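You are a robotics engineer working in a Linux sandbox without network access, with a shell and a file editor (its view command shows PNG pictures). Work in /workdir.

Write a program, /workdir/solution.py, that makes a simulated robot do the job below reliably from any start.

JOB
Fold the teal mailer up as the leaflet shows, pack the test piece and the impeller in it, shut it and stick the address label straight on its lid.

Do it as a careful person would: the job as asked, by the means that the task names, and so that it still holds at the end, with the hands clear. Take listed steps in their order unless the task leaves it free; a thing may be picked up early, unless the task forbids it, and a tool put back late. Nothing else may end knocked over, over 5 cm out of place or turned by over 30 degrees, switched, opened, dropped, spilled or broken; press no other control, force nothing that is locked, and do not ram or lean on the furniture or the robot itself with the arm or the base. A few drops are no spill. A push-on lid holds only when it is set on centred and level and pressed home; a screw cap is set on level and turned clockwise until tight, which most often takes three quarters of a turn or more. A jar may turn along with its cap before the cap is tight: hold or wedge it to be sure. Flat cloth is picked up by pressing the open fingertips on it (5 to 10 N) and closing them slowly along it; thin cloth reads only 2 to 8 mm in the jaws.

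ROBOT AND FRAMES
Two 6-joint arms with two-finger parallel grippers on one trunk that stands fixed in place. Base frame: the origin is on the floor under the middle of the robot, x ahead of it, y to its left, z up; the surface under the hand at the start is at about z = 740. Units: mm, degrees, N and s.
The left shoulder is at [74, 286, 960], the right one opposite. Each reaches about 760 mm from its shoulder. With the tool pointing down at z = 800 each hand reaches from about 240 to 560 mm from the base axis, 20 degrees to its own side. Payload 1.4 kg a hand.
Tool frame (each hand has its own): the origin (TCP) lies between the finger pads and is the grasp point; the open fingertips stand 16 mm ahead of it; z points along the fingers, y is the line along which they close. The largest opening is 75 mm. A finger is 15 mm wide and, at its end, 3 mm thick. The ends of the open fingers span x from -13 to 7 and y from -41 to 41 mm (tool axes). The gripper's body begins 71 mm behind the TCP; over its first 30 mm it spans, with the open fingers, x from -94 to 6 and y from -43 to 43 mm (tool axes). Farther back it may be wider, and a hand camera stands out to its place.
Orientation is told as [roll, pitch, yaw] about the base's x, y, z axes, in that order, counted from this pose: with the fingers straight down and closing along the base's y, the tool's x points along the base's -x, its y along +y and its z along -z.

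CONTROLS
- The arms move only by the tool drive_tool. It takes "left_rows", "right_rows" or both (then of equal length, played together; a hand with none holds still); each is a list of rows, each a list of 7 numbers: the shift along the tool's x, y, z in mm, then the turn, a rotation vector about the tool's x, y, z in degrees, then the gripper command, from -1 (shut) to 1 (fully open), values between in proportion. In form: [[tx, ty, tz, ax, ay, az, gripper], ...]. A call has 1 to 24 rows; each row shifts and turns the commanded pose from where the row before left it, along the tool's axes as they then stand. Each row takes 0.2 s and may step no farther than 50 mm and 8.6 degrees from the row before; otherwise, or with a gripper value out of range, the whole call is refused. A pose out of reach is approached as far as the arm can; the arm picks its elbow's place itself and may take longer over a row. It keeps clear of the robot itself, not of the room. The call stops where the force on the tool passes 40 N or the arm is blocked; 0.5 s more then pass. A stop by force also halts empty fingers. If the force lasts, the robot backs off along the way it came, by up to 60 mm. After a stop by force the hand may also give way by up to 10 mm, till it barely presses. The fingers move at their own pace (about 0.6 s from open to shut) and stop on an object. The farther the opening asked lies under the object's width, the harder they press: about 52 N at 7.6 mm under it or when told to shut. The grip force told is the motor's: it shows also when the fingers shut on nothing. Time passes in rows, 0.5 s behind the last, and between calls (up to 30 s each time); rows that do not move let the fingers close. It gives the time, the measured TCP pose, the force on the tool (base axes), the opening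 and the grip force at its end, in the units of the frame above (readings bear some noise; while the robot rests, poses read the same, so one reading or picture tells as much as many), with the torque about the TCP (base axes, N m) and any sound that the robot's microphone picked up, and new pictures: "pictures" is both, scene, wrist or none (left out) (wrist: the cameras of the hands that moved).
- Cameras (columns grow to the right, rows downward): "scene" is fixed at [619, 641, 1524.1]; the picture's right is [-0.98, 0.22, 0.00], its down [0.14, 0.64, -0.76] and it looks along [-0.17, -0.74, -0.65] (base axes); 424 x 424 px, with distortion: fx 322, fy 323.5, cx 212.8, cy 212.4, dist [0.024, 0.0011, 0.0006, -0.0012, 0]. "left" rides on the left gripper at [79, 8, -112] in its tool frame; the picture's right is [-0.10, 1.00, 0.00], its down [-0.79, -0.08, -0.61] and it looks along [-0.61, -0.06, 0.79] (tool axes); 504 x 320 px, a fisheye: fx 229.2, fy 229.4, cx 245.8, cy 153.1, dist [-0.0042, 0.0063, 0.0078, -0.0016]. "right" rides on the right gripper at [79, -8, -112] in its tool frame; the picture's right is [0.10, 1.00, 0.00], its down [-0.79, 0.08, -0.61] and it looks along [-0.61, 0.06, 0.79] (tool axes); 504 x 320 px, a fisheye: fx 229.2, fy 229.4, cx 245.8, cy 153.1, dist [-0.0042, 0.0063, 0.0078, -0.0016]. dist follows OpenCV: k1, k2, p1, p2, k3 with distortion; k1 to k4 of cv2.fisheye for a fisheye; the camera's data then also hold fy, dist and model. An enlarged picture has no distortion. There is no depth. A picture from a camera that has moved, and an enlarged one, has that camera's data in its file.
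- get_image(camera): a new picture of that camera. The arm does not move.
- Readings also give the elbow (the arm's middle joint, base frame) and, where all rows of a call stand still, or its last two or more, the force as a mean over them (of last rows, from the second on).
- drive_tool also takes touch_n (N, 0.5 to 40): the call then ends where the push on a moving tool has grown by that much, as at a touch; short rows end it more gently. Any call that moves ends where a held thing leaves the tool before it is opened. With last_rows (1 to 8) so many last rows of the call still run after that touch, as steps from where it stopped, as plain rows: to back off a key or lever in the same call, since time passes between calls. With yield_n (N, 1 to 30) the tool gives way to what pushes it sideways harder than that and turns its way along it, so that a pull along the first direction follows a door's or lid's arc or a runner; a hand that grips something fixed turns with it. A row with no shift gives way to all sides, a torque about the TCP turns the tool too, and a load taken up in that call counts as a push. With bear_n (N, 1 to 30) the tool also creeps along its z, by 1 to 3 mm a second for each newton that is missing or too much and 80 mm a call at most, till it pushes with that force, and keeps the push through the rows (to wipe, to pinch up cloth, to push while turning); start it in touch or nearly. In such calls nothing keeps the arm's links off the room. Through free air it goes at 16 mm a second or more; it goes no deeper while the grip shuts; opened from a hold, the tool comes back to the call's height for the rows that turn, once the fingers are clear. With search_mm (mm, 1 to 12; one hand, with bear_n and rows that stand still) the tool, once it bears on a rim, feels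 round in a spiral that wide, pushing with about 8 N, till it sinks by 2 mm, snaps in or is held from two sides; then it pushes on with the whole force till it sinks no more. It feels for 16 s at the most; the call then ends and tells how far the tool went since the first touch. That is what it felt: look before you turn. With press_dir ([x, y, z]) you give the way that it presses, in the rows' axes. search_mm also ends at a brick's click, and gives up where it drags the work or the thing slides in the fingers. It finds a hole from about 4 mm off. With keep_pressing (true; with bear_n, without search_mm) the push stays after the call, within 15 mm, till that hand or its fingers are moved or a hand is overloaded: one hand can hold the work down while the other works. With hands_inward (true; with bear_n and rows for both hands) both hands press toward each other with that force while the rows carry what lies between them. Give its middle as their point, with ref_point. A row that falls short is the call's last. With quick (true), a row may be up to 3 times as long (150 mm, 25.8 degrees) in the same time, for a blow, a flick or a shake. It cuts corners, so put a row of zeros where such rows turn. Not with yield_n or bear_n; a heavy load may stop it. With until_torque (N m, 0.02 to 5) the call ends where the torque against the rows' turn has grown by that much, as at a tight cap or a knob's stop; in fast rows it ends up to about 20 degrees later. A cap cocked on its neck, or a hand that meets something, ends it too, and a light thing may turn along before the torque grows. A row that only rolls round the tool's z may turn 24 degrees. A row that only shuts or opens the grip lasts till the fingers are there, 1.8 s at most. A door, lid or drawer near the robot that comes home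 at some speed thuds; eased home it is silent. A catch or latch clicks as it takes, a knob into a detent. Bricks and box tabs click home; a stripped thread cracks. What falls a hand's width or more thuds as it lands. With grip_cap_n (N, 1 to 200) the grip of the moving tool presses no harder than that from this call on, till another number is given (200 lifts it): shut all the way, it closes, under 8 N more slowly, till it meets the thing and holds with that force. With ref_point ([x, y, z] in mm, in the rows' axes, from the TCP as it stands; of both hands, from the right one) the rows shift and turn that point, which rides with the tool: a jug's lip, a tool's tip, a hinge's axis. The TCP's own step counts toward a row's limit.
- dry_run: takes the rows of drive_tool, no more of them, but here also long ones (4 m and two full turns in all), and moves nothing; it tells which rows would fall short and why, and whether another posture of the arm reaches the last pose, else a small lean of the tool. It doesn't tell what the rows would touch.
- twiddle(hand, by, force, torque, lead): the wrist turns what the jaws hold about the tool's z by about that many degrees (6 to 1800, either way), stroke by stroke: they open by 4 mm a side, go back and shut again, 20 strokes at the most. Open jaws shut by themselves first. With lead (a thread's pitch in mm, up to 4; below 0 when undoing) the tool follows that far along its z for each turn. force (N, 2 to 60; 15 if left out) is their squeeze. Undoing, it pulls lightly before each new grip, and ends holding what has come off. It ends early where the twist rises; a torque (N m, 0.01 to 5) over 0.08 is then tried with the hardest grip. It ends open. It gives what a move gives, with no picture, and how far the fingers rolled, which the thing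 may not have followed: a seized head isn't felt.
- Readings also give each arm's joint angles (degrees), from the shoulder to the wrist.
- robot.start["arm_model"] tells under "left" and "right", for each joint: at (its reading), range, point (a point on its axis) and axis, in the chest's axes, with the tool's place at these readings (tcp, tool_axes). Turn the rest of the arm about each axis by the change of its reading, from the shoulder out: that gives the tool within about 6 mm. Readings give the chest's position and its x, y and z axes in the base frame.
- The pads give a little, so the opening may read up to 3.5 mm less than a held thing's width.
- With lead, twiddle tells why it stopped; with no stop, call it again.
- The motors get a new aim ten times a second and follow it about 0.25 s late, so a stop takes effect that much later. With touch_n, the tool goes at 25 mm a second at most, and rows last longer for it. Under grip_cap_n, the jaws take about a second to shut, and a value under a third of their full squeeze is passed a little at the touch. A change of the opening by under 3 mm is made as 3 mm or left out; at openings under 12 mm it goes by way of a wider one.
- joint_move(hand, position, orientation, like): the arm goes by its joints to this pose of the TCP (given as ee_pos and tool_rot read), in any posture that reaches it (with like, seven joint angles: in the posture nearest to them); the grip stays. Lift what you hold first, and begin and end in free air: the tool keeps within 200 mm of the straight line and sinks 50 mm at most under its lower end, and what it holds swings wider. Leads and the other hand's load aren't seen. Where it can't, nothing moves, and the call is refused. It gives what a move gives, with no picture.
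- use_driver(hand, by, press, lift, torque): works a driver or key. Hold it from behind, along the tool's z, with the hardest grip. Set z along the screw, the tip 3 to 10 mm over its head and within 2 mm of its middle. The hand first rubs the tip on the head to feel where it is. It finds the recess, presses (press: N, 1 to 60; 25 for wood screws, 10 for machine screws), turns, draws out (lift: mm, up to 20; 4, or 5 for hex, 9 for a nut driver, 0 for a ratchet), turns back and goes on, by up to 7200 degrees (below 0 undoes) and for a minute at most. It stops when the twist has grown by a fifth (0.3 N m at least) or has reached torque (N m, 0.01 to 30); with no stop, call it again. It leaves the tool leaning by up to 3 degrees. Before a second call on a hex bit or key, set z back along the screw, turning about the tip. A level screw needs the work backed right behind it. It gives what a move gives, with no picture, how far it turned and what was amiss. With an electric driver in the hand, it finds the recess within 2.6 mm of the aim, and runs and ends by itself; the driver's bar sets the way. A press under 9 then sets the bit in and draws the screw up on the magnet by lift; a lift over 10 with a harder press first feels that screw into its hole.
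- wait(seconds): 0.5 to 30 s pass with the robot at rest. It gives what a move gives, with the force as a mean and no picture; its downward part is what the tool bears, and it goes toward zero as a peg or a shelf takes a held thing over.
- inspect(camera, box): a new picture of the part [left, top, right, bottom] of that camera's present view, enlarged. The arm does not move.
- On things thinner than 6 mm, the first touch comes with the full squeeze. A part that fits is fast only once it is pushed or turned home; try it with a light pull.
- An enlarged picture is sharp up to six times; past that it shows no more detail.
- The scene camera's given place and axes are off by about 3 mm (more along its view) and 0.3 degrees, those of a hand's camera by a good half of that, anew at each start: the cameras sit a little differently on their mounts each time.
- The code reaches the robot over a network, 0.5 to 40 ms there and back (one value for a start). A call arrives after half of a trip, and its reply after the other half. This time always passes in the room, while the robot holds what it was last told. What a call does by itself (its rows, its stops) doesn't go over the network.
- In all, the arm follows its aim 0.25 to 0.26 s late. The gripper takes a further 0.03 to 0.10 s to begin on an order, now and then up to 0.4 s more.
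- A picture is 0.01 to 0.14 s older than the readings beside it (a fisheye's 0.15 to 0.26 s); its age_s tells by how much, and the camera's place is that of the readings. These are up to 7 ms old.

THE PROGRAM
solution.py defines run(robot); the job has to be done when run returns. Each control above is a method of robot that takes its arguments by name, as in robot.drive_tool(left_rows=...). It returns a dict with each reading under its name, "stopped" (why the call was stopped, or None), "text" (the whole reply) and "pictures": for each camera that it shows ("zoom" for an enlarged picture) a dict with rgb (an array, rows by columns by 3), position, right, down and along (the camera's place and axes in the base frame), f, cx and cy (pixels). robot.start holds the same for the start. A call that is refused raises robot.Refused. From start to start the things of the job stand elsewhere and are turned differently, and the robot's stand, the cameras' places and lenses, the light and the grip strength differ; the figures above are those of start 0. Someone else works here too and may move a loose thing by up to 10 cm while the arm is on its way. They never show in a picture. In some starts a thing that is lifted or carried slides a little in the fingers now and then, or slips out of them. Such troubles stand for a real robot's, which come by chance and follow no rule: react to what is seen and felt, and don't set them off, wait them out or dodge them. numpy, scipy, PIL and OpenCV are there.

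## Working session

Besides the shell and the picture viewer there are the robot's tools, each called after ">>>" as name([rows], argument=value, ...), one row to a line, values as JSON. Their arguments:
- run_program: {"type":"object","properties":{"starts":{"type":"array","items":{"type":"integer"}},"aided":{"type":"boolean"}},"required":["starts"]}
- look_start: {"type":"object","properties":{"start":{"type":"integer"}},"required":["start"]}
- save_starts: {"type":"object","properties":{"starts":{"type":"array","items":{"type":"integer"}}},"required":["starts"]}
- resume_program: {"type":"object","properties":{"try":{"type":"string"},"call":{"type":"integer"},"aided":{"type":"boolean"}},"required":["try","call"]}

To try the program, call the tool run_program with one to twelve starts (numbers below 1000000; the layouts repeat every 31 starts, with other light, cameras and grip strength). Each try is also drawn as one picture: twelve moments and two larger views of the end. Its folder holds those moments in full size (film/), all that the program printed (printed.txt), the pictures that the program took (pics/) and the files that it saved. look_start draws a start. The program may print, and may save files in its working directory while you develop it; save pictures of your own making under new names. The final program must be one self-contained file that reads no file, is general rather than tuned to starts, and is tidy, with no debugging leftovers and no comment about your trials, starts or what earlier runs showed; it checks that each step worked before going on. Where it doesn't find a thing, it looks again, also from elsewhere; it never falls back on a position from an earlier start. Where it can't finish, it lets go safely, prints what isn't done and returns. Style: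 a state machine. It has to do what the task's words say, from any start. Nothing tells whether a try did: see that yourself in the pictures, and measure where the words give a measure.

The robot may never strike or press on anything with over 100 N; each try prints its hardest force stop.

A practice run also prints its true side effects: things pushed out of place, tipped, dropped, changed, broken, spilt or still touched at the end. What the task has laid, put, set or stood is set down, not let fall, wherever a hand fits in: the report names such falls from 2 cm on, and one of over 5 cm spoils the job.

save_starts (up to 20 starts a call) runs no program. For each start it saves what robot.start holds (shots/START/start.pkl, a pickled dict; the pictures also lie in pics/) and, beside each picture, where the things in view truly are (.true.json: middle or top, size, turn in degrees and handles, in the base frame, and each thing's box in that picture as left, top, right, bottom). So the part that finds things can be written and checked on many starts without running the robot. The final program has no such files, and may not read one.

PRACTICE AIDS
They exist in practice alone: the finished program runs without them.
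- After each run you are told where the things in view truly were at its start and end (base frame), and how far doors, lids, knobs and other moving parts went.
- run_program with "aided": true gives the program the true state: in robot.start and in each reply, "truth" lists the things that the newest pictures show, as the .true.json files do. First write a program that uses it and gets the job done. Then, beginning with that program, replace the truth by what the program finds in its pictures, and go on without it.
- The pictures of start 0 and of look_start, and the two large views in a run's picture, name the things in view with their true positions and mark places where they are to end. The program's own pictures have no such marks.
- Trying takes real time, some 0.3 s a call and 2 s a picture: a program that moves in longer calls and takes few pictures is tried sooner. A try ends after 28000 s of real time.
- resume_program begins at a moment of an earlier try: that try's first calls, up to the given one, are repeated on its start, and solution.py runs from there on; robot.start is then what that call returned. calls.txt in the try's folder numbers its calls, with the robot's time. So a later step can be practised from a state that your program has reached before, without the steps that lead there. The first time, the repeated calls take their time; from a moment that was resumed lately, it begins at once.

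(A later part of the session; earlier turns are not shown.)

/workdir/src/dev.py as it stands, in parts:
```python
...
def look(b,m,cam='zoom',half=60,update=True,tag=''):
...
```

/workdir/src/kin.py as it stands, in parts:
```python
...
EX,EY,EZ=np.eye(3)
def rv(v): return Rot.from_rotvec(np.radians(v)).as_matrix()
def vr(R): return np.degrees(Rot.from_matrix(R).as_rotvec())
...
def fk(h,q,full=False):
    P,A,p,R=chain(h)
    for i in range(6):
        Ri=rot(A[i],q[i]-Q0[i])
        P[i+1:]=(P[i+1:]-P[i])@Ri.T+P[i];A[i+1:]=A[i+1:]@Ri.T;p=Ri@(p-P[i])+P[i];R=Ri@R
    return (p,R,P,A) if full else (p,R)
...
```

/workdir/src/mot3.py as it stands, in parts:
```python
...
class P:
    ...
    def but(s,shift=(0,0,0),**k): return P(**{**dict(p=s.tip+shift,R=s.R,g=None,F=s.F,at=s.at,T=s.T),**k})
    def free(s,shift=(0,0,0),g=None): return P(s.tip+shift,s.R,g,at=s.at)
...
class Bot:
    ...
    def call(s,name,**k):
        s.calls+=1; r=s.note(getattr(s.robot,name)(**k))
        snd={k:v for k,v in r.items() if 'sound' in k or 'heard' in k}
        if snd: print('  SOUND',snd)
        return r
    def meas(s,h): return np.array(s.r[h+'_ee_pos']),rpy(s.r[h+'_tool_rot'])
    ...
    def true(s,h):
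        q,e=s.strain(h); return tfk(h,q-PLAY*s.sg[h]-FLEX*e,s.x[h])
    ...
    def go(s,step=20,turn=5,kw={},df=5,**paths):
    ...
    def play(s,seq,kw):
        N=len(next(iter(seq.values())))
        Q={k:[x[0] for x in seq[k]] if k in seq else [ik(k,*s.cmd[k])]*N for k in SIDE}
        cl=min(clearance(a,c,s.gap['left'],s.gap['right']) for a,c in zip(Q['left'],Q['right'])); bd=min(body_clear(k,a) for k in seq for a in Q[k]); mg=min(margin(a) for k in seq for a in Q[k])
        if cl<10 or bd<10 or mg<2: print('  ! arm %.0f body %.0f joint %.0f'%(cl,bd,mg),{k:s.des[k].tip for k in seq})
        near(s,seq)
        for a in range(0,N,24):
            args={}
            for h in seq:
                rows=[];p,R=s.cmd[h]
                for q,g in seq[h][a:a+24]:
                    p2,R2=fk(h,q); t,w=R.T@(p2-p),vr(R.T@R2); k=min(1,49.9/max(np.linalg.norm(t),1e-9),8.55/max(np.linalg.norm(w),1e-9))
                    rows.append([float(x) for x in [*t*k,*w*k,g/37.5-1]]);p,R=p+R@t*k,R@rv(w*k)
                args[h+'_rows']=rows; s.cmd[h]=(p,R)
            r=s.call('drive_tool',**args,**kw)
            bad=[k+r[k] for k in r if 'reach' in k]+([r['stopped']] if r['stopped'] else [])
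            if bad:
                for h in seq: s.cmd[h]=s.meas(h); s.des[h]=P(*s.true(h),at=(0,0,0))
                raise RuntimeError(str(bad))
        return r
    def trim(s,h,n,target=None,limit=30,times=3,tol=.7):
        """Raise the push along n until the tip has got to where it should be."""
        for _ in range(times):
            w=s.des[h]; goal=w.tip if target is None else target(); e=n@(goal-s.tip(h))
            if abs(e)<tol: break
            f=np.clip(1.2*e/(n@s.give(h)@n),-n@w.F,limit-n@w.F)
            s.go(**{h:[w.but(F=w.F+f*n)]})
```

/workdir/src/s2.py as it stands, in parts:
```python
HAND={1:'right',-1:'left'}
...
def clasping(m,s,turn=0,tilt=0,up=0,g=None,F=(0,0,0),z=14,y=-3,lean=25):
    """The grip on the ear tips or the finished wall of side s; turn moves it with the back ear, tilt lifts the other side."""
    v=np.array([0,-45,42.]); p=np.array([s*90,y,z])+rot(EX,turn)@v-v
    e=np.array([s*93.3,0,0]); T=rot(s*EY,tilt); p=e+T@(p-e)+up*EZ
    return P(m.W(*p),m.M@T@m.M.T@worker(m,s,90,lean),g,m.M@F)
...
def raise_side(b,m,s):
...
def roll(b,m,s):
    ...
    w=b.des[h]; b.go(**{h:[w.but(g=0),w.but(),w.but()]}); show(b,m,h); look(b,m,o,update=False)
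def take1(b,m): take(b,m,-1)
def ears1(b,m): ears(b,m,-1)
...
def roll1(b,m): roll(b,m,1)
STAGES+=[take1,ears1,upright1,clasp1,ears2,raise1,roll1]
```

View /workdir/runs/047_start22/film.png

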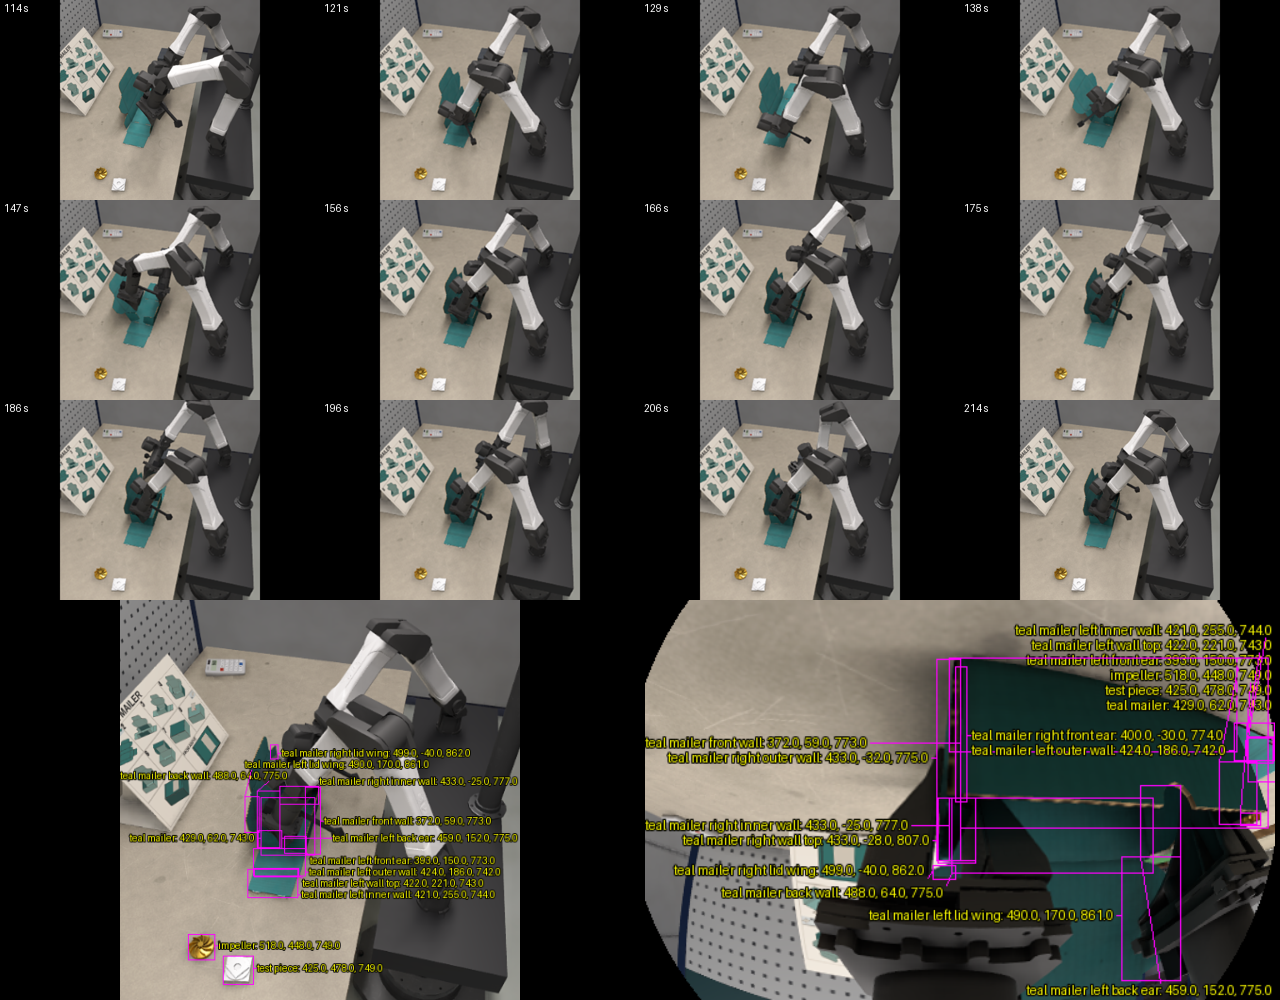

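```bash
cd /workdir && python3 - <<'E'
s=open('src/mot3.py').read()
old=s[s.index("        for a in range(0,N,24):"):s.index("    def trim(")]
new='''        a=0
        while a<N:
            args={}
            for h in seq:
                rows=[];p,R=s.cmd[h]
                for q,g in seq[h][a:a+24]:
                    p2,R2=fk(h,q); t,w=R.T@(p2-p),vr(R.T@R2); k=min(1,49.9/max(np.linalg.norm(t),1e-9),8.55/max(np.linalg.norm(w),1e-9))
                    rows.append([float(x) for x in [*t*k,*w*k,g/37.5-1]]);p,R=p+R@t*k,R@rv(w*k)
                args[h+'_rows']=rows; s.cmd[h]=(p,R)
            r=s.call('drive_tool',**args,**kw); a+=24
            bad=[k+r[k] for k in r if 'reach' in k]+([r['stopped']] if r['stopped'] else [])
            if bad:
                for h in seq: s.cmd[h]=s.meas(h)
                if 'left the tool' in bad[-1]:
                    a+=int(bad[-1].split('row ')[1].split()[0])-25; print('  (',bad,')'); continue
                for h in seq: s.des[h]=P(*s.true(h),at=(0,0,0))
                raise RuntimeError(str(bad))
        return r
'''
s=s.replace(old,new)
s=s.replace("""        snd={k:v for k,v in r.items() if 'sound' in k or 'heard' in k}
        if snd: print('  SOUND',snd)""","""        odd={k:v for k,v in r.items() if not k.startswith(('left_','right_','chest')) and k not in('time_s','text','pictures','truth','stopped')}
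        if odd: print('  ODD',odd)
        if 'lick' in r.get('text',''): print('  TEXT',[l for l in r['text'].split('\\n') if 'lick' in l])""")
open('src/mot3.py','w').write(s)
s=open('src/s2.py').read()
s=s.replace("def take1(","""def swap(b,m,s):
    h=HAND[s]; o=HAND[-s]; w=clasping(m,s); v=b.des[o].free()
    b.go(**{h:[b.des[h].but(g=30),b.des[h].but()]}); look(b,m,o)
    w=clasping(m,s); b.go(**{h:[w,w.but(g=0),w,w.but(F=-6*EZ)]})
    b.go(**{o:[v,v.but(g=30),v,v.free(-v.R[:,2]*80)]}); b.go(**{o:[b.des[o].but(g=0)]}); look(b,m,h)
def swap1(b,m): swap(b,m,1)
def raise2(b,m): raise_side(b,m,-1)
def roll2(b,m): roll(b,m,-1)
def take1(""").replace("raise1,roll1]","raise1,roll1,swap1,raise2,roll2]")
open('src/s2.py','w').write(s)
E
python3 dv.py s1,s2 047:raise1 | grep -v "~"
```

```text
resume runs/047_start22 call 101
  ODD {'arm_model': {'left': {'at': [39.43, 7.37, 0.0, 89.15, 82.85, 88.92, 39.12], 'range': [[-148.0, 173.0], [-88.0, 118.0], [0.0, 0.0], [2.0, 175.0], [-88.0, 88.0], [2.0, 178.0], [-118.0, 118.0]], 'point': [[60.0, 300.0, -40.9], [75.4, 287.3, 0.0], [75.4, 287.3, 0.0], [101.6, 265.8, 261.8], [294.8, 106.8, 293.6], [326.0, 81.2, 220.1], [295.4, 105.6, 184.3]], 'axis': [[0.0, 0.0, -1.0], [0.6352, 0.7724, 0.0], [0.0, 0.0, 0.0], [0.6352, 0.7724, 0.0], [0.6352, 0.7724, 0.0], [0.7723, -0.6352, 0.0111], [0.0035, 0.0217, 0.9998]], 'slides': [False, False, False, False, False, False, False], 'tcp': [250.9, 103.0, 53.5], 'tool_axes': [[-1.0, 0.0056, 0.0034], [0.0055, 0.9998, -0.0217], [-0.0035, -0.0217, -0.9998]]}, 'right': {'at': [20.82, 20.26, 0.0, 86.24, 72.53, 89.25, 20.83], 'range': [[-148.0, 173.0], [-88.0, 118.0], [0.0, 0.0], [2.0, 175.0], [-88.0, 88.0], [2.0, 178.0], [-118.0, 118.0]], 'point': [[60.0, -300.0, -40.9], [78.7, -292.9, 0.0], [78.7, -292.9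, 0.0], [164.1, -260.4, 247.7], [399.6, -170.8, 235.6], [437.7, -156.3, 162.3], [401.2, -169.7, 126.3]], 'axis': [[0.0, 0.0, 1.0], [-0.3555, 0.9347, 0.0], [0.0, 0.0, 0.0], [-0.3555, 0.9347, 0.0], [-0.3555, 0.9347, 0.0], [-0.9345, -0.3554, -0.017], [0.0112, 0.0183, -0.9998]], 'slides': [False, False, False, False, False, False, False], 'tcp': [358.7, -167.3, -5.1], 'tool_axes': [[-0.9999, 0.0001, -0.0112], [-0.0001, 0.9998, 0.0183], [0.0112, 0.0183, -0.9998]]}}}
  ODD {'arm_model': {'left': {'at': [39.43, 7.37, 0.0, 89.15, 82.85, 88.92, 39.12], 'range': [[-148.0, 173.0], [-88.0, 118.0], [0.0, 0.0], [2.0, 175.0], [-88.0, 88.0], [2.0, 178.0], [-118.0, 118.0]], 'point': [[60.0, 300.0, -40.9], [75.4, 287.3, 0.0], [75.4, 287.3, 0.0], [101.6, 265.8, 261.8], [294.8, 106.8, 293.6], [326.0, 81.2, 220.1], [295.4, 105.6, 184.3]], 'axis': [[0.0, 0.0, -1.0], [0.6352, 0.7724, 0.0], [0.0, 0.0, 0.0], [0.6352, 0.7724, 0.0], [0.6352, 0.7724, 0.0], [0.7723, -0.6352, 0.0111], [0.0035, 0.0217, 0.9998]], 'slides': [False, False, False, False, False, False, False], 'tcp': [250.9, 103.0, 53.5], 'tool_axes': [[-1.0, 0.0056, 0.0034], [0.0055, 0.9998, -0.0217], [-0.0035, -0.0217, -0.9998]]}, 'right': {'at': [20.82, 20.26, 0.0, 86.24, 72.53, 89.25, 20.83], 'range': [[-148.0, 173.0], [-88.0, 118.0], [0.0, 0.0], [2.0, 175.0], [-88.0, 88.0], [2.0, 178.0], [-118.0, 118.0]], 'point': [[60.0, -300.0, -40.9], [78.7, -292.9, 0.0], [78.7, -292.9, 0.0], [164.1, -260.4, 247.7], [399.6, -170.8, 235.6], [437.7, -156.3, 162.3], [401.2, -169.7, 126.3]], 'axis': [[0.0, 0.0, 1.0], [-0.3555, 0.9347, 0.0], [0.0, 0.0, 0.0], [-0.3555, 0.9347, 0.0], [-0.3555, 0.9347, 0.0], [-0.9345, -0.3554, -0.017], [0.0112, 0.0183, -0.9998]], 'slides': [False, False, False, False, False, False, False], 'tcp': [358.7, -167.3, -5.1], 'tool_axes':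 [[-0.9999, 0.0001, -0.0112], [-0.0001, 0.9998, 0.0183], [0.0112, 0.0183, -0.9998]]}}}
  ODD {'arm_model': {'left': {'at': [39.43, 7.37, 0.0, 89.15, 82.85, 88.92, 39.12], 'range': [[-148.0, 173.0], [-88.0, 118.0], [0.0, 0.0], [2.0, 175.0], [-88.0, 88.0], [2.0, 178.0], [-118.0, 118.0]], 'point': [[60.0, 300.0, -40.9], [75.4, 287.3, 0.0], [75.4, 287.3, 0.0], [101.6, 265.8, 261.8], [294.8, 106.8, 293.6], [326.0, 81.2, 220.1], [295.4, 105.6, 184.3]], 'axis': [[0.0, 0.0, -1.0], [0.6352, 0.7724, 0.0], [0.0, 0.0, 0.0], [0.6352, 0.7724, 0.0], [0.6352, 0.7724, 0.0], [0.7723, -0.6352, 0.0111], [0.0035, 0.0217, 0.9998]], 'slides': [False, False, False, False, False, False, False], 'tcp': [250.9, 103.0, 53.5], 'tool_axes': [[-1.0, 0.0056, 0.0034], [0.0055, 0.9998, -0.0217], [-0.0035, -0.0217, -0.9998]]}, 'right': {'at': [20.82, 20.26, 0.0, 86.24, 72.53, 89.25, 20.83], 'range': [[-148.0, 173.0], [-88.0, 118.0], [0.0, 0.0], [2.0, 175.0], [-88.0, 88.0], [2.0, 178.0], [-118.0, 118.0]], 'point': [[60.0, -300.0, -40.9], [78.7, -292.9, 0.0], [78.7, -292.9, 0.0], [164.1, -260.4, 247.7], [399.6, -170.8, 235.6], [437.7, -156.3, 162.3], [401.2, -169.7, 126.3]], 'axis': [[0.0, 0.0, 1.0], [-0.3555, 0.9347, 0.0], [0.0, 0.0, 0.0], [-0.3555, 0.9347, 0.0], [-0.3555, 0.9347, 0.0], [-0.9345, -0.3554, -0.017], [0.0112, 0.0183, -0.9998]], 'slides': [False, False, False, False, False, False, False], 'tcp': [358.7, -167.3, -5.1], 'tool_axes': [[-0.9999, 0.0001, -0.0112], [-0.0001, 0.9998, 0.0183], [0.0112, 0.0183, -0.9998]]}}}
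  ODD {'arm_model': {'left': {'at': [39.43, 7.37, 0.0, 89.15, 82.85, 88.92, 39.12], 'range': [[-148.0, 173.0], [-88.0, 118.0], [0.0, 0.0], [2.0, 175.0], [-88.0, 88.0], [2.0, 178.0], [-118.0, 118.0]], 'point': [[60.0, 300.0, -40.9], [75.4, 287.3, 0.0], [75.4, 287.3, 0.0], [101.6, 265.8, 261.8], [294.8, 106.8, 293.6], [326.0, 81.2, 220.1], [295.4, 105.6, 184.3]], 'axis': [[0.0, 0.0, -1.0], [0.6352, 0.7724, 0.0], [0.0, 0.0, 0.0], [0.6352, 0.7724, 0.0], [0.6352, 0.7724, 0.0], [0.7723, -0.6352, 0.0111], [0.0035, 0.0217, 0.9998]], 'slides': [False, False, False, False, False, False, False], 'tcp': [250.9, 103.0, 53.5], 'tool_axes': [[-1.0, 0.0056, 0.0034], [0.0055, 0.9998, -0.0217], [-0.0035, -0.0217, -0.9998]]}, 'right': {'at': [20.82, 20.26, 0.0, 86.24, 72.53, 89.25, 20.83], 'range': [[-148.0, 173.0], [-88.0, 118.0], [0.0, 0.0], [2.0, 175.0], [-88.0, 88.0], [2.0, 178.0], [-118.0, 118.0]], 'point': [[60.0, -300.0, -40.9], [78.7, -292.9, 0.0], [78.7, -292.9, 0.0], [164.1, -260.4, 247.7], [399.6, -170.8, 235.6], [437.7, -156.3, 162.3], [401.2, -169.7, 126.3]], 'axis': [[0.0, 0.0, 1.0], [-0.3555, 0.9347, 0.0], [0.0, 0.0, 0.0], [-0.3555, 0.9347, 0.0], [-0.3555, 0.9347, 0.0], [-0.9345, -0.3554, -0.017], [0.0112, 0.0183, -0.9998]], 'slides': [False, False, False, False, False, False, False], 'tcp': [358.7, -167.3, -5.1], 'tool_axes': [[-0.9999, 0.0001, -0.0112], [-0.0001, 0.9998, 0.0183], [0.0112, 0.0183, -0.9998]]}}}
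  ODD {'arm_model': {'left': {'at': [39.43, 7.37, 0.0, 89.15, 82.85, 88.92, 39.12], 'range': [[-148.0, 173.0], [-88.0, 118.0], [0.0, 0.0], [2.0, 175.0], [-88.0, 88.0], [2.0, 178.0], [-118.0, 118.0]], 'point': [[60.0, 300.0, -40.9], [75.4, 287.3, 0.0], [75.4, 287.3, 0.0], [101.6, 265.8, 261.8], [294.8, 106.8, 293.6], [326.0, 81.2, 220.1], [295.4, 105.6, 184.3]], 'axis': [[0.0, 0.0, -1.0], [0.6352, 0.7724, 0.0], [0.0, 0.0, 0.0], [0.6352, 0.7724, 0.0], [0.6352, 0.7724, 0.0], [0.7723, -0.6352, 0.0111], [0.0035, 0.0217, 0.9998]], 'slides': [False, False, False, False, False, False, False], 'tcp': [250.9, 103.0, 53.5], 'tool_axes': [[-1.0, 0.0056, 0.0034], [0.0055, 0.9998, -0.0217], [-0.0035, -0.0217, -0.9998]]}, 'right': {'at': [20.82, 20.26, 0.0, 86.24, 72.53, 89.25, 20.83], 'range': [[-148.0, 173.0], [-88.0, 118.0], [0.0, 0.0], [2.0, 175.0], [-88.0, 88.0], [2.0, 178.0], [-118.0, 118.0]], 'point': [[60.0, -300.0, -40.9], [78.7, -292.9, 0.0], [78.7, -292.9, 0.0], [164.1, -260.4, 247.7], [399.6, -170.8, 235.6], [437.7, -156.3, 162.3], [401.2, -169.7, 126.3]], 'axis': [[0.0, 0.0, 1.0], [-0.3555, 0.9347, 0.0], [0.0, 0.0, 0.0], [-0.3555, 0.9347, 0.0], [-0.3555, 0.9347, 0.0], [-0.9345, -0.3554, -0.017], [0.0112, 0.0183, -0.9998]], 'slides': [False, False, False, False, False, False, False], 'tcp': [358.7, -167.3, -5.1], 'tool_axes': [[-0.9999, 0.0001, -0.0112], [-0.0001, 0.9998, 0.0183], [0.0112, 0.0183, -0.9998]]}}}
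== mark roll1 call 106
  ODD {'arm_model': {'left': {'at': [39.43, 7.37, 0.0, 89.15, 82.85, 88.92, 39.12], 'range': [[-148.0, 173.0], [-88.0, 118.0], [0.0, 0.0], [2.0, 175.0], [-88.0, 88.0], [2.0, 178.0], [-118.0, 118.0]], 'point': [[60.0, 300.0, -40.9], [75.4, 287.3, 0.0], [75.4, 287.3, 0.0], [101.6, 265.8, 261.8], [294.8, 106.8, 293.6], [326.0, 81.2, 220.1], [295.4, 105.6, 184.3]], 'axis': [[0.0, 0.0, -1.0], [0.6352, 0.7724, 0.0], [0.0, 0.0, 0.0], [0.6352, 0.7724, 0.0], [0.6352, 0.7724, 0.0], [0.7723, -0.6352, 0.0111], [0.0035, 0.0217, 0.9998]], 'slides': [False, False, False, False, False, False, False], 'tcp': [250.9, 103.0, 53.5], 'tool_axes': [[-1.0, 0.0056, 0.0034], [0.0055, 0.9998, -0.0217], [-0.0035, -0.0217, -0.9998]]}, 'right': {'at': [20.82, 20.26, 0.0, 86.24, 72.53, 89.25, 20.83], 'range': [[-148.0, 173.0], [-88.0, 118.0], [0.0, 0.0], [2.0, 175.0], [-88.0, 88.0], [2.0, 178.0], [-118.0, 118.0]], 'point': [[60.0, -300.0, -40.9], [78.7, -292.9, 0.0], [78.7, -292.9, 0.0], [164.1, -260.4, 247.7], [399.6, -170.8, 235.6], [437.7, -156.3, 162.3], [401.2, -169.7, 126.3]], 'axis': [[0.0, 0.0, 1.0], [-0.3555, 0.9347, 0.0], [0.0, 0.0, 0.0], [-0.3555, 0.9347, 0.0], [-0.3555, 0.9347, 0.0], [-0.9345, -0.3554, -0.017], [0.0112, 0.0183, -0.9998]], 'slides': [False, False, False, False, False, False, False], 'tcp': [358.7, -167.3, -5.1], 'tool_axes': [[-0.9999, 0.0001, -0.0112], [-0.0001, 0.9998, 0.0183], [0.0112, 0.0183, -0.9998]]}}}
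  ODD {'arm_model': {'left': {'at': [39.43, 7.37, 0.0, 89.15, 82.85, 88.92, 39.12], 'range': [[-148.0, 173.0], [-88.0, 118.0], [0.0, 0.0], [2.0, 175.0], [-88.0, 88.0], [2.0, 178.0], [-118.0, 118.0]], 'point': [[60.0, 300.0, -40.9], [75.4, 287.3, 0.0], [75.4, 287.3, 0.0], [101.6, 265.8, 261.8], [294.8, 106.8, 293.6], [326.0, 81.2, 220.1], [295.4, 105.6, 184.3]], 'axis': [[0.0, 0.0, -1.0], [0.6352, 0.7724, 0.0], [0.0, 0.0, 0.0], [0.6352, 0.7724, 0.0], [0.6352, 0.7724, 0.0], [0.7723, -0.6352, 0.0111], [0.0035, 0.0217, 0.9998]], 'slides': [False, False, False, False, False, False, False], 'tcp': [250.9, 103.0, 53.5], 'tool_axes': [[-1.0, 0.0056, 0.0034], [0.0055, 0.9998, -0.0217], [-0.0035, -0.0217, -0.9998]]}, 'right': {'at': [20.82, 20.26, 0.0, 86.24, 72.53, 89.25, 20.83], 'range': [[-148.0, 173.0], [-88.0, 118.0], [0.0, 0.0], [2.0, 175.0], [-88.0, 88.0], [2.0, 178.0], [-118.0, 118.0]], 'point': [[60.0, -300.0, -40.9], [78.7, -292.9, 0.0], [78.7, -292.9, 0.0], [164.1, -260.4, 247.7], [399.6, -170.8, 235.6], [437.7, -156.3, 162.3], [401.2, -169.7, 126.3]], 'axis': [[0.0, 0.0, 1.0], [-0.3555, 0.9347, 0.0], [0.0, 0.0, 0.0], [-0.3555, 0.9347, 0.0], [-0.3555, 0.9347, 0.0], [-0.9345, -0.3554, -0.017], [0.0112, 0.0183, -0.9998]], 'slides': [False, False, False, False, False, False, False], 'tcp': [358.7, -167.3, -5.1], 'tool_axes': [[-0.9999, 0.0001, -0.0112], [-0.0001, 0.9998, 0.0183], [0.0112, 0.0183, -0.9998]]}}}
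  ODD {'arm_model': {'left': {'at': [39.43, 7.37, 0.0, 89.15, 82.85, 88.92, 39.12], 'range': [[-148.0, 173.0], [-88.0, 118.0], [0.0, 0.0], [2.0, 175.0], [-88.0, 88.0], [2.0, 178.0], [-118.0, 118.0]], 'point': [[60.0, 300.0, -40.9], [75.4, 287.3, 0.0], [75.4, 287.3, 0.0], [101.6, 265.8, 261.8], [294.8, 106.8, 293.6], [326.0, 81.2, 220.1], [295.4, 105.6, 184.3]], 'axis': [[0.0, 0.0, -1.0], [0.6352, 0.7724, 0.0], [0.0, 0.0, 0.0], [0.6352, 0.7724, 0.0], [0.6352, 0.7724, 0.0], [0.7723, -0.6352, 0.0111], [0.0035, 0.0217, 0.9998]], 'slides': [False, False, False, False, False, False, False], 'tcp': [250.9, 103.0, 53.5], 'tool_axes': [[-1.0, 0.0056, 0.0034], [0.0055, 0.9998, -0.0217], [-0.0035, -0.0217, -0.9998]]}, 'right': {'at': [20.82, 20.26, 0.0, 86.24, 72.53, 89.25, 20.83], 'range': [[-148.0, 173.0], [-88.0, 118.0], [0.0, 0.0], [2.0, 175.0], [-88.0, 88.0], [2.0, 178.0], [-118.0, 118.0]], 'point': [[60.0, -300.0, -40.9], [78.7, -292.9, 0.0], [78.7, -292.9, 0.0], [164.1, -260.4, 247.7], [399.6, -170.8, 235.6], [437.7, -156.3, 162.3], [401.2, -169.7, 126.3]], 'axis': [[0.0, 0.0, 1.0], [-0.3555, 0.9347, 0.0], [0.0, 0.0, 0.0], [-0.3555, 0.9347, 0.0], [-0.3555, 0.9347, 0.0], [-0.9345, -0.3554, -0.017], [0.0112, 0.0183, -0.9998]], 'slides': [False, False, False, False, False, False, False], 'tcp': [358.7, -167.3, -5.1], 'tool_axes': [[-0.9999, 0.0001, -0.0112], [-0.0001, 0.9998, 0.0183], [0.0112, 0.0183, -0.9998]]}}}
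  ODD {'arm_model': {'left': {'at': [39.43, 7.37, 0.0, 89.15, 82.85, 88.92, 39.12], 'range': [[-148.0, 173.0], [-88.0, 118.0], [0.0, 0.0], [2.0, 175.0], [-88.0, 88.0], [2.0, 178.0], [-118.0, 118.0]], 'point': [[60.0, 300.0, -40.9], [75.4, 287.3, 0.0], [75.4, 287.3, 0.0], [101.6, 265.8, 261.8], [294.8, 106.8, 293.6], [326.0, 81.2, 220.1], [295.4, 105.6, 184.3]], 'axis': [[0.0, 0.0, -1.0], [0.6352, 0.7724, 0.0], [0.0, 0.0, 0.0], [0.6352, 0.7724, 0.0], [0.6352, 0.7724, 0.0], [0.7723, -0.6352, 0.0111], [0.0035, 0.0217, 0.9998]], 'slides': [False, False, False, False, False, False, False], 'tcp': [250.9, 103.0, 53.5], 'tool_axes': [[-1.0, 0.0056, 0.0034], [0.0055, 0.9998, -0.0217], [-0.0035, -0.0217, -0.9998]]}, 'right': {'at': [20.82, 20.26, 0.0, 86.24, 72.53, 89.25, 20.83], 'range': [[-148.0, 173.0], [-88.0, 118.0], [0.0, 0.0], [2.0, 175.0], [-88.0, 88.0], [2.0, 178.0], [-118.0, 118.0]], 'point': [[60.0, -300.0, -40.9], [78.7, -292.9, 0.0], [78.7, -292.9, 0.0], [164.1, -260.4, 247.7], [399.6, -170.8, 235.6], [437.7, -156.3, 162.3], [401.2, -169.7, 126.3]], 'axis': [[0.0, 0.0, 1.0], [-0.3555, 0.9347, 0.0], [0.0, 0.0, 0.0], [-0.3555, 0.9347, 0.0], [-0.3555, 0.9347, 0.0], [-0.9345, -0.3554, -0.017], [0.0112, 0.0183, -0.9998]], 'slides': [False, False, False, False, False, False, False], 'tcp': [358.7, -167.3, -5.1], 'tool_axes': [[-0.9999, 0.0001, -0.0112], [-0.0001, 0.9998, 0.0183], [0.0112, 0.0183, -0.9998]]}}}
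== mark swap1 call 110
  ODD {'arm_model': {'left': {'at': [39.43, 7.37, 0.0, 89.15, 82.85, 88.92, 39.12], 'range': [[-148.0, 173.0], [-88.0, 118.0], [0.0, 0.0], [2.0, 175.0], [-88.0, 88.0], [2.0, 178.0], [-118.0, 118.0]], 'point': [[60.0, 300.0, -40.9], [75.4, 287.3, 0.0], [75.4, 287.3, 0.0], [101.6, 265.8, 261.8], [294.8, 106.8, 293.6], [326.0, 81.2, 220.1], [295.4, 105.6, 184.3]], 'axis': [[0.0, 0.0, -1.0], [0.6352, 0.7724, 0.0], [0.0, 0.0, 0.0], [0.6352, 0.7724, 0.0], [0.6352, 0.7724, 0.0], [0.7723, -0.6352, 0.0111], [0.0035, 0.0217, 0.9998]], 'slides': [False, False, False, False, False, False, False], 'tcp': [250.9, 103.0, 53.5], 'tool_axes': [[-1.0, 0.0056, 0.0034], [0.0055, 0.9998, -0.0217], [-0.0035, -0.0217, -0.9998]]}, 'right': {'at': [20.82, 20.26, 0.0, 86.24, 72.53, 89.25, 20.83], 'range': [[-148.0, 173.0], [-88.0, 118.0], [0.0, 0.0], [2.0, 175.0], [-88.0, 88.0], [2.0, 178.0], [-118.0, 118.0]], 'point': [[60.0, -300.0, -40.9], [78.7, -292.9, 0.0], [78.7, -292.9, 0.0], [164.1, -260.4, 247.7], [399.6, -170.8, 235.6], [437.7, -156.3, 162.3], [401.2, -169.7, 126.3]], 'axis': [[0.0, 0.0, 1.0], [-0.3555, 0.9347, 0.0], [0.0, 0.0, 0.0], [-0.3555, 0.9347, 0.0], [-0.3555, 0.9347, 0.0], [-0.9345, -0.3554, -0.017], [0.0112, 0.0183, -0.9998]], 'slides': [False, False, False, False, False, False, False], 'tcp': [358.7, -167.3, -5.1], 'tool_axes': [[-0.9999, 0.0001, -0.0112], [-0.0001, 0.9998, 0.0183], [0.0112, 0.0183, -0.9998]]}}}
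  ODD {'arm_model': {'left': {'at': [39.43, 7.37, 0.0, 89.15, 82.85, 88.92, 39.12], 'range': [[-148.0, 173.0], [-88.0, 118.0], [0.0, 0.0], [2.0, 175.0], [-88.0, 88.0], [2.0, 178.0], [-118.0, 118.0]], 'point': [[60.0, 300.0, -40.9], [75.4, 287.3, 0.0], [75.4, 287.3, 0.0], [101.6, 265.8, 261.8], [294.8, 106.8, 293.6], [326.0, 81.2, 220.1], [295.4, 105.6, 184.3]], 'axis': [[0.0, 0.0, -1.0], [0.6352, 0.7724, 0.0], [0.0, 0.0, 0.0], [0.6352, 0.7724, 0.0], [0.6352, 0.7724, 0.0], [0.7723, -0.6352, 0.0111], [0.0035, 0.0217, 0.9998]], 'slides': [False, False, False, False, False, False, False], 'tcp': [250.9, 103.0, 53.5], 'tool_axes': [[-1.0, 0.0056, 0.0034], [0.0055, 0.9998, -0.0217], [-0.0035, -0.0217, -0.9998]]}, 'right': {'at': [20.82, 20.26, 0.0, 86.24, 72.53, 89.25, 20.83], 'range': [[-148.0, 173.0], [-88.0, 118.0], [0.0, 0.0], [2.0, 175.0], [-88.0, 88.0], [2.0, 178.0], [-118.0, 118.0]], 'point': [[60.0, -300.0, -40.9], [78.7, -292.9, 0.0], [78.7, -292.9, 0.0], [164.1, -260.4, 247.7], [399.6, -170.8, 235.6], [437.7, -156.3, 162.3], [401.2, -169.7, 126.3]], 'axis': [[0.0, 0.0, 1.0], [-0.3555, 0.9347, 0.0], [0.0, 0.0, 0.0], [-0.3555, 0.9347, 0.0], [-0.3555, 0.9347, 0.0], [-0.9345, -0.3554, -0.017], [0.0112, 0.0183, -0.9998]], 'slides': [False, False, False, False, False, False, False], 'tcp': [358.7, -167.3, -5.1], 'tool_axes': [[-0.9999, 0.0001, -0.0112], [-0.0001, 0.9998, 0.0183], [0.0112, 0.0183, -0.9998]]}}}
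  ODD {'arm_model': {'left': {'at': [39.43, 7.37, 0.0, 89.15, 82.85, 88.92, 39.12], 'range': [[-148.0, 173.0], [-88.0, 118.0], [0.0, 0.0], [2.0, 175.0], [-88.0, 88.0], [2.0, 178.0], [-118.0, 118.0]], 'point': [[60.0, 300.0, -40.9], [75.4, 287.3, 0.0], [75.4, 287.3, 0.0], [101.6, 265.8, 261.8], [294.8, 106.8, 293.6], [326.0, 81.2, 220.1], [295.4, 105.6, 184.3]], 'axis': [[0.0, 0.0, -1.0], [0.6352, 0.7724, 0.0], [0.0, 0.0, 0.0], [0.6352, 0.7724, 0.0], [0.6352, 0.7724, 0.0], [0.7723, -0.6352, 0.0111], [0.0035, 0.0217, 0.9998]], 'slides': [False, False, False, False, False, False, False], 'tcp': [250.9, 103.0, 53.5], 'tool_axes': [[-1.0, 0.0056, 0.0034], [0.0055, 0.9998, -0.0217], [-0.0035, -0.0217, -0.9998]]}, 'right': {'at': [20.82, 20.26, 0.0, 86.24, 72.53, 89.25, 20.83], 'range': [[-148.0, 173.0], [-88.0, 118.0], [0.0, 0.0], [2.0, 175.0], [-88.0, 88.0], [2.0, 178.0], [-118.0, 118.0]], 'point': [[60.0, -300.0, -40.9], [78.7, -292.9, 0.0], [78.7, -292.9, 0.0], [164.1, -260.4, 247.7], [399.6, -170.8, 235.6], [437.7, -156.3, 162.3], [401.2, -169.7, 126.3]], 'axis': [[0.0, 0.0, 1.0], [-0.3555, 0.9347, 0.0], [0.0, 0.0, 0.0], [-0.3555, 0.9347, 0.0], [-0.3555, 0.9347, 0.0], [-0.9345, -0.3554, -0.017], [0.0112, 0.0183, -0.9998]], 'slides': [False, False, False, False, False, False, False], 'tcp': [358.7, -167.3, -5.1], 'tool_axes': [[-0.9999, 0.0001, -0.0112], [-0.0001, 0.9998, 0.0183], [0.0112, 0.0183, -0.9998]]}}}
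  ODD {'arm_model': {'left': {'at': [39.43, 7.37, 0.0, 89.15, 82.85, 88.92, 39.12], 'range': [[-148.0, 173.0], [-88.0, 118.0], [0.0, 0.0], [2.0, 175.0], [-88.0, 88.0], [2.0, 178.0], [-118.0, 118.0]], 'point': [[60.0, 300.0, -40.9], [75.4, 287.3, 0.0], [75.4, 287.3, 0.0], [101.6, 265.8, 261.8], [294.8, 106.8, 293.6], [326.0, 81.2, 220.1], [295.4, 105.6, 184.3]], 'axis': [[0.0, 0.0, -1.0], [0.6352, 0.7724, 0.0], [0.0, 0.0, 0.0], [0.6352, 0.7724, 0.0], [0.6352, 0.7724, 0.0], [0.7723, -0.6352, 0.0111], [0.0035, 0.0217, 0.9998]], 'slides': [False, False, False, False, False, False, False], 'tcp': [250.9, 103.0, 53.5], 'tool_axes': [[-1.0, 0.0056, 0.0034], [0.0055, 0.9998, -0.0217], [-0.0035, -0.0217, -0.9998]]}, 'right': {'at': [20.82, 20.26, 0.0, 86.24, 72.53, 89.25, 20.83], 'range': [[-148.0, 173.0], [-88.0, 118.0], [0.0, 0.0], [2.0, 175.0], [-88.0, 88.0], [2.0, 178.0], [-118.0, 118.0]], 'point': [[60.0, -300.0, -40.9], [78.7, -292.9, 0.0], [78.7, -292.9, 0.0], [164.1, -260.4, 247.7], [399.6, -170.8, 235.6], [437.7, -156.3, 162.3], [401.2, -169.7, 126.3]], 'axis': [[0.0, 0.0, 1.0], [-0.3555, 0.9347, 0.0], [0.0, 0.0, 0.0], [-0.3555, 0.9347, 0.0], [-0.3555, 0.9347, 0.0], [-0.9345, -0.3554, -0.017], [0.0112, 0.0183, -0.9998]], 'slides': [False, False, False, False, False, False, False], 'tcp': [358.7, -167.3, -5.1], 'tool_axes': [[-0.9999, 0.0001, -0.0112], [-0.0001, 0.9998, 0.0183], [0.0112, 0.0183, -0.9998]]}}}
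== mark raise2 call 114
  ODD {'arm_model': {'left': {'at': [39.43, 7.37, 0.0, 89.15, 82.85, 88.92, 39.12], 'range': [[-148.0, 173.0], [-88.0, 118.0], [0.0, 0.0], [2.0, 175.0], [-88.0, 88.0], [2.0, 178.0], [-118.0, 118.0]], 'point': [[60.0, 300.0, -40.9], [75.4, 287.3, 0.0], [75.4, 287.3, 0.0], [101.6, 265.8, 261.8], [294.8, 106.8, 293.6], [326.0, 81.2, 220.1], [295.4, 105.6, 184.3]], 'axis': [[0.0, 0.0, -1.0], [0.6352, 0.7724, 0.0], [0.0, 0.0, 0.0], [0.6352, 0.7724, 0.0], [0.6352, 0.7724, 0.0], [0.7723, -0.6352, 0.0111], [0.0035, 0.0217, 0.9998]], 'slides': [False, False, False, False, False, False, False], 'tcp': [250.9, 103.0, 53.5], 'tool_axes': [[-1.0, 0.0056, 0.0034], [0.0055, 0.9998, -0.0217], [-0.0035, -0.0217, -0.9998]]}, 'right': {'at': [20.82, 20.26, 0.0, 86.24, 72.53, 89.25, 20.83], 'range': [[-148.0, 173.0], [-88.0, 118.0], [0.0, 0.0], [2.0, 175.0], [-88.0, 88.0], [2.0, 178.0], [-118.0, 118.0]], 'point': [[60.0, -300.0, -40.9], [78.7, -292.9, 0.0], [78.7, -292.9, 0.0], [164.1, -260.4, 247.7], [399.6, -170.8, 235.6], [437.7, -156.3, 162.3], [401.2, -169.7, 126.3]], 'axis': [[0.0, 0.0, 1.0], [-0.3555, 0.9347, 0.0], [0.0, 0.0, 0.0], [-0.3555, 0.9347, 0.0], [-0.3555, 0.9347, 0.0], [-0.9345, -0.3554, -0.017], [0.0112, 0.0183, -0.9998]], 'slides': [False, False, False, False, False, False, False], 'tcp': [358.7, -167.3, -5.1], 'tool_axes': [[-0.9999, 0.0001, -0.0112], [-0.0001, 0.9998, 0.0183], [0.0112, 0.0183, -0.9998]]}}}
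  ODD {'arm_model': {'left': {'at': [39.43, 7.37, 0.0, 89.15, 82.85, 88.92, 39.12], 'range': [[-148.0, 173.0], [-88.0, 118.0], [0.0, 0.0], [2.0, 175.0], [-88.0, 88.0], [2.0, 178.0], [-118.0, 118.0]], 'point': [[60.0, 300.0, -40.9], [75.4, 287.3, 0.0], [75.4, 287.3, 0.0], [101.6, 265.8, 261.8], [294.8, 106.8, 293.6], [326.0, 81.2, 220.1], [295.4, 105.6, 184.3]], 'axis': [[0.0, 0.0, -1.0], [0.6352, 0.7724, 0.0], [0.0, 0.0, 0.0], [0.6352, 0.7724, 0.0], [0.6352, 0.7724, 0.0], [0.7723, -0.6352, 0.0111], [0.0035, 0.0217, 0.9998]], 'slides': [False, False, False, False, False, False, False], 'tcp': [250.9, 103.0, 53.5], 'tool_axes': [[-1.0, 0.0056, 0.0034], [0.0055, 0.9998, -0.0217], [-0.0035, -0.0217, -0.9998]]}, 'right': {'at': [20.82, 20.26, 0.0, 86.24, 72.53, 89.25, 20.83], 'range': [[-148.0, 173.0], [-88.0, 118.0], [0.0, 0.0], [2.0, 175.0], [-88.0, 88.0], [2.0, 178.0], [-118.0, 118.0]], 'point': [[60.0, -300.0, -40.9], [78.7, -292.9, 0.0], [78.7, -292.9, 0.0], [164.1, -260.4, 247.7], [399.6, -170.8, 235.6], [437.7, -156.3, 162.3], [401.2, -169.7, 126.3]], 'axis': [[0.0, 0.0, 1.0], [-0.3555, 0.9347, 0.0], [0.0, 0.0, 0.0], [-0.3555, 0.9347, 0.0], [-0.3555, 0.9347, 0.0], [-0.9345, -0.3554, -0.017], [0.0112, 0.0183, -0.9998]], 'slides': [False, False, False, False, False, False, False], 'tcp': [358.7, -167.3, -5.1], 'tool_axes': [[-0.9999, 0.0001, -0.0112], [-0.0001, 0.9998, 0.0183], [0.0112, 0.0183, -0.9998]]}}}
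  ODD {'arm_model': {'left': {'at': [39.43, 7.37, 0.0, 89.15, 82.85, 88.92, 39.12], 'range': [[-148.0, 173.0], [-88.0, 118.0], [0.0, 0.0], [2.0, 175.0], [-88.0, 88.0], [2.0, 178.0], [-118.0, 118.0]], 'point': [[60.0, 300.0, -40.9], [75.4, 287.3, 0.0], [75.4, 287.3, 0.0], [101.6, 265.8, 261.8], [294.8, 106.8, 293.6], [326.0, 81.2, 220.1], [295.4, 105.6, 184.3]], 'axis': [[0.0, 0.0, -1.0], [0.6352, 0.7724, 0.0], [0.0, 0.0, 0.0], [0.6352, 0.7724, 0.0], [0.6352, 0.7724, 0.0], [0.7723, -0.6352, 0.0111], [0.0035, 0.0217, 0.9998]], 'slides': [False, False, False, False, False, False, False], 'tcp': [250.9, 103.0, 53.5], 'tool_axes': [[-1.0, 0.0056, 0.0034], [0.0055, 0.9998, -0.0217], [-0.0035, -0.0217, -0.9998]]}, 'right': {'at': [20.82, 20.26, 0.0, 86.24, 72.53, 89.25, 20.83], 'range': [[-148.0, 173.0], [-88.0, 118.0], [0.0, 0.0], [2.0, 175.0], [-88.0, 88.0], [2.0, 178.0], [-118.0, 118.0]], 'point': [[60.0, -300.0, -40.9], [78.7, -292.9, 0.0], [78.7, -292.9, 0.0], [164.1, -260.4, 247.7], [399.6, -170.8, 235.6], [437.7, -156.3, 162.3], [401.2, -169.7, 126.3]], 'axis': [[0.0, 0.0, 1.0], [-0.3555, 0.9347, 0.0], [0.0, 0.0, 0.0], [-0.3555, 0.9347, 0.0], [-0.3555, 0.9347, 0.0], [-0.9345, -0.3554, -0.017], [0.0112, 0.0183, -0.9998]], 'slides': [False, False, False, False, False, False, False], 'tcp': [358.7, -167.3, -5.1], 'tool_axes': [[-0.9999, 0.0001, -0.0112], [-0.0001, 0.9998, 0.0183], [0.0112, 0.0183, -0.9998]]}}}
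  ODD {'arm_model': {'left': {'at': [39.43, 7.37, 0.0, 89.15, 82.85, 88.92, 39.12], 'range': [[-148.0, 173.0], [-88.0, 118.0], [0.0, 0.0], [2.0, 175.0], [-88.0, 88.0], [2.0, 178.0], [-118.0, 118.0]], 'point': [[60.0, 300.0, -40.9], [75.4, 287.3, 0.0], [75.4, 287.3, 0.0], [101.6, 265.8, 261.8], [294.8, 106.8, 293.6], [326.0, 81.2, 220.1], [295.4, 105.6, 184.3]], 'axis': [[0.0, 0.0, -1.0], [0.6352, 0.7724, 0.0], [0.0, 0.0, 0.0], [0.6352, 0.7724, 0.0], [0.6352, 0.7724, 0.0], [0.7723, -0.6352, 0.0111], [0.0035, 0.0217, 0.9998]], 'slides': [False, False, False, False, False, False, False], 'tcp': [250.9, 103.0, 53.5], 'tool_axes': [[-1.0, 0.0056, 0.0034], [0.0055, 0.9998, -0.0217], [-0.0035, -0.0217, -0.9998]]}, 'right': {'at': [20.82, 20.26, 0.0, 86.24, 72.53, 89.25, 20.83], 'range': [[-148.0, 173.0], [-88.0, 118.0], [0.0, 0.0], [2.0, 175.0], [-88.0, 88.0], [2.0, 178.0], [-118.0, 118.0]], 'point': [[60.0, -300.0, -40.9], [78.7, -292.9, 0.0], [78.7, -292.9, 0.0], [164.1, -260.4, 247.7], [399.6, -170.8, 235.6], [437.7, -156.3, 162.3], [401.2, -169.7, 126.3]], 'axis': [[0.0, 0.0, 1.0], [-0.3555, 0.9347, 0.0], [0.0, 0.0, 0.0], [-0.3555, 0.9347, 0.0], [-0.3555, 0.9347, 0.0], [-0.9345, -0.3554, -0.017], [0.0112, 0.0183, -0.9998]], 'slides': [False, False, False, False, False, False, False], 'tcp': [358.7, -167.3, -5.1], 'tool_axes': [[-0.9999, 0.0001, -0.0112], [-0.0001, 0.9998, 0.0183], [0.0112, 0.0183, -0.9998]]}}}
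  ODD {'arm_model': {'left': {'at': [39.43, 7.37, 0.0, 89.15, 82.85, 88.92, 39.12], 'range': [[-148.0, 173.0], [-88.0, 118.0], [0.0, 0.0], [2.0, 175.0], [-88.0, 88.0], [2.0, 178.0], [-118.0, 118.0]], 'point': [[60.0, 300.0, -40.9], [75.4, 287.3, 0.0], [75.4, 287.3, 0.0], [101.6, 265.8, 261.8], [294.8, 106.8, 293.6], [326.0, 81.2, 220.1], [295.4, 105.6, 184.3]], 'axis': [[0.0, 0.0, -1.0], [0.6352, 0.7724, 0.0], [0.0, 0.0, 0.0], [0.6352, 0.7724, 0.0], [0.6352, 0.7724, 0.0], [0.7723, -0.6352, 0.0111], [0.0035, 0.0217, 0.9998]], 'slides': [False, False, False, False, False, False, False], 'tcp': [250.9, 103.0, 53.5], 'tool_axes': [[-1.0, 0.0056, 0.0034], [0.0055, 0.9998, -0.0217], [-0.0035, -0.0217, -0.9998]]}, 'right': {'at': [20.82, 20.26, 0.0, 86.24, 72.53, 89.25, 20.83], 'range': [[-148.0, 173.0], [-88.0, 118.0], [0.0, 0.0], [2.0, 175.0], [-88.0, 88.0], [2.0, 178.0], [-118.0, 118.0]], 'point': [[60.0, -300.0, -40.9], [78.7, -292.9, 0.0], [78.7, -292.9, 0.0], [164.1, -260.4, 247.7], [399.6, -170.8, 235.6], [437.7, -156.3, 162.3], [401.2, -169.7, 126.3]], 'axis': [[0.0, 0.0, 1.0], [-0.3555, 0.9347, 0.0], [0.0, 0.0, 0.0], [-0.3555, 0.9347, 0.0], [-0.3555, 0.9347, 0.0], [-0.9345, -0.3554, -0.017], [0.0112, 0.0183, -0.9998]], 'slides': [False, False, False, False, False, False, False], 'tcp': [358.7, -167.3, -5.1], 'tool_axes': [[-0.9999, 0.0001, -0.0112], [-0.0001, 0.9998, 0.0183], [0.0112, 0.0183, -0.9998]]}}}
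== mark roll2 call 119
robot time 29
```

```bash
cd /workdir && sed -i "s/'pictures','truth','stopped')}/'pictures','truth','stopped','arm_model')}/; s/if odd: print('  ODD',odd)/if odd: print('  ODD',str(odd)[:150])/" src/mot3.py && cat > dv <<'E'
#!/bin/bash
python3 dv.py "$@" 2>&1 | cut -c1-170 | tail -${T:-30}
E
chmod +x dv && ./dv s1,s2 047:raise1 | grep -v "~"
```

```text
resume runs/047_start22 call 101
== mark roll1 call 106
== mark swap1 call 110
== mark raise2 call 114
== mark roll2 call 119
robot time 29
```

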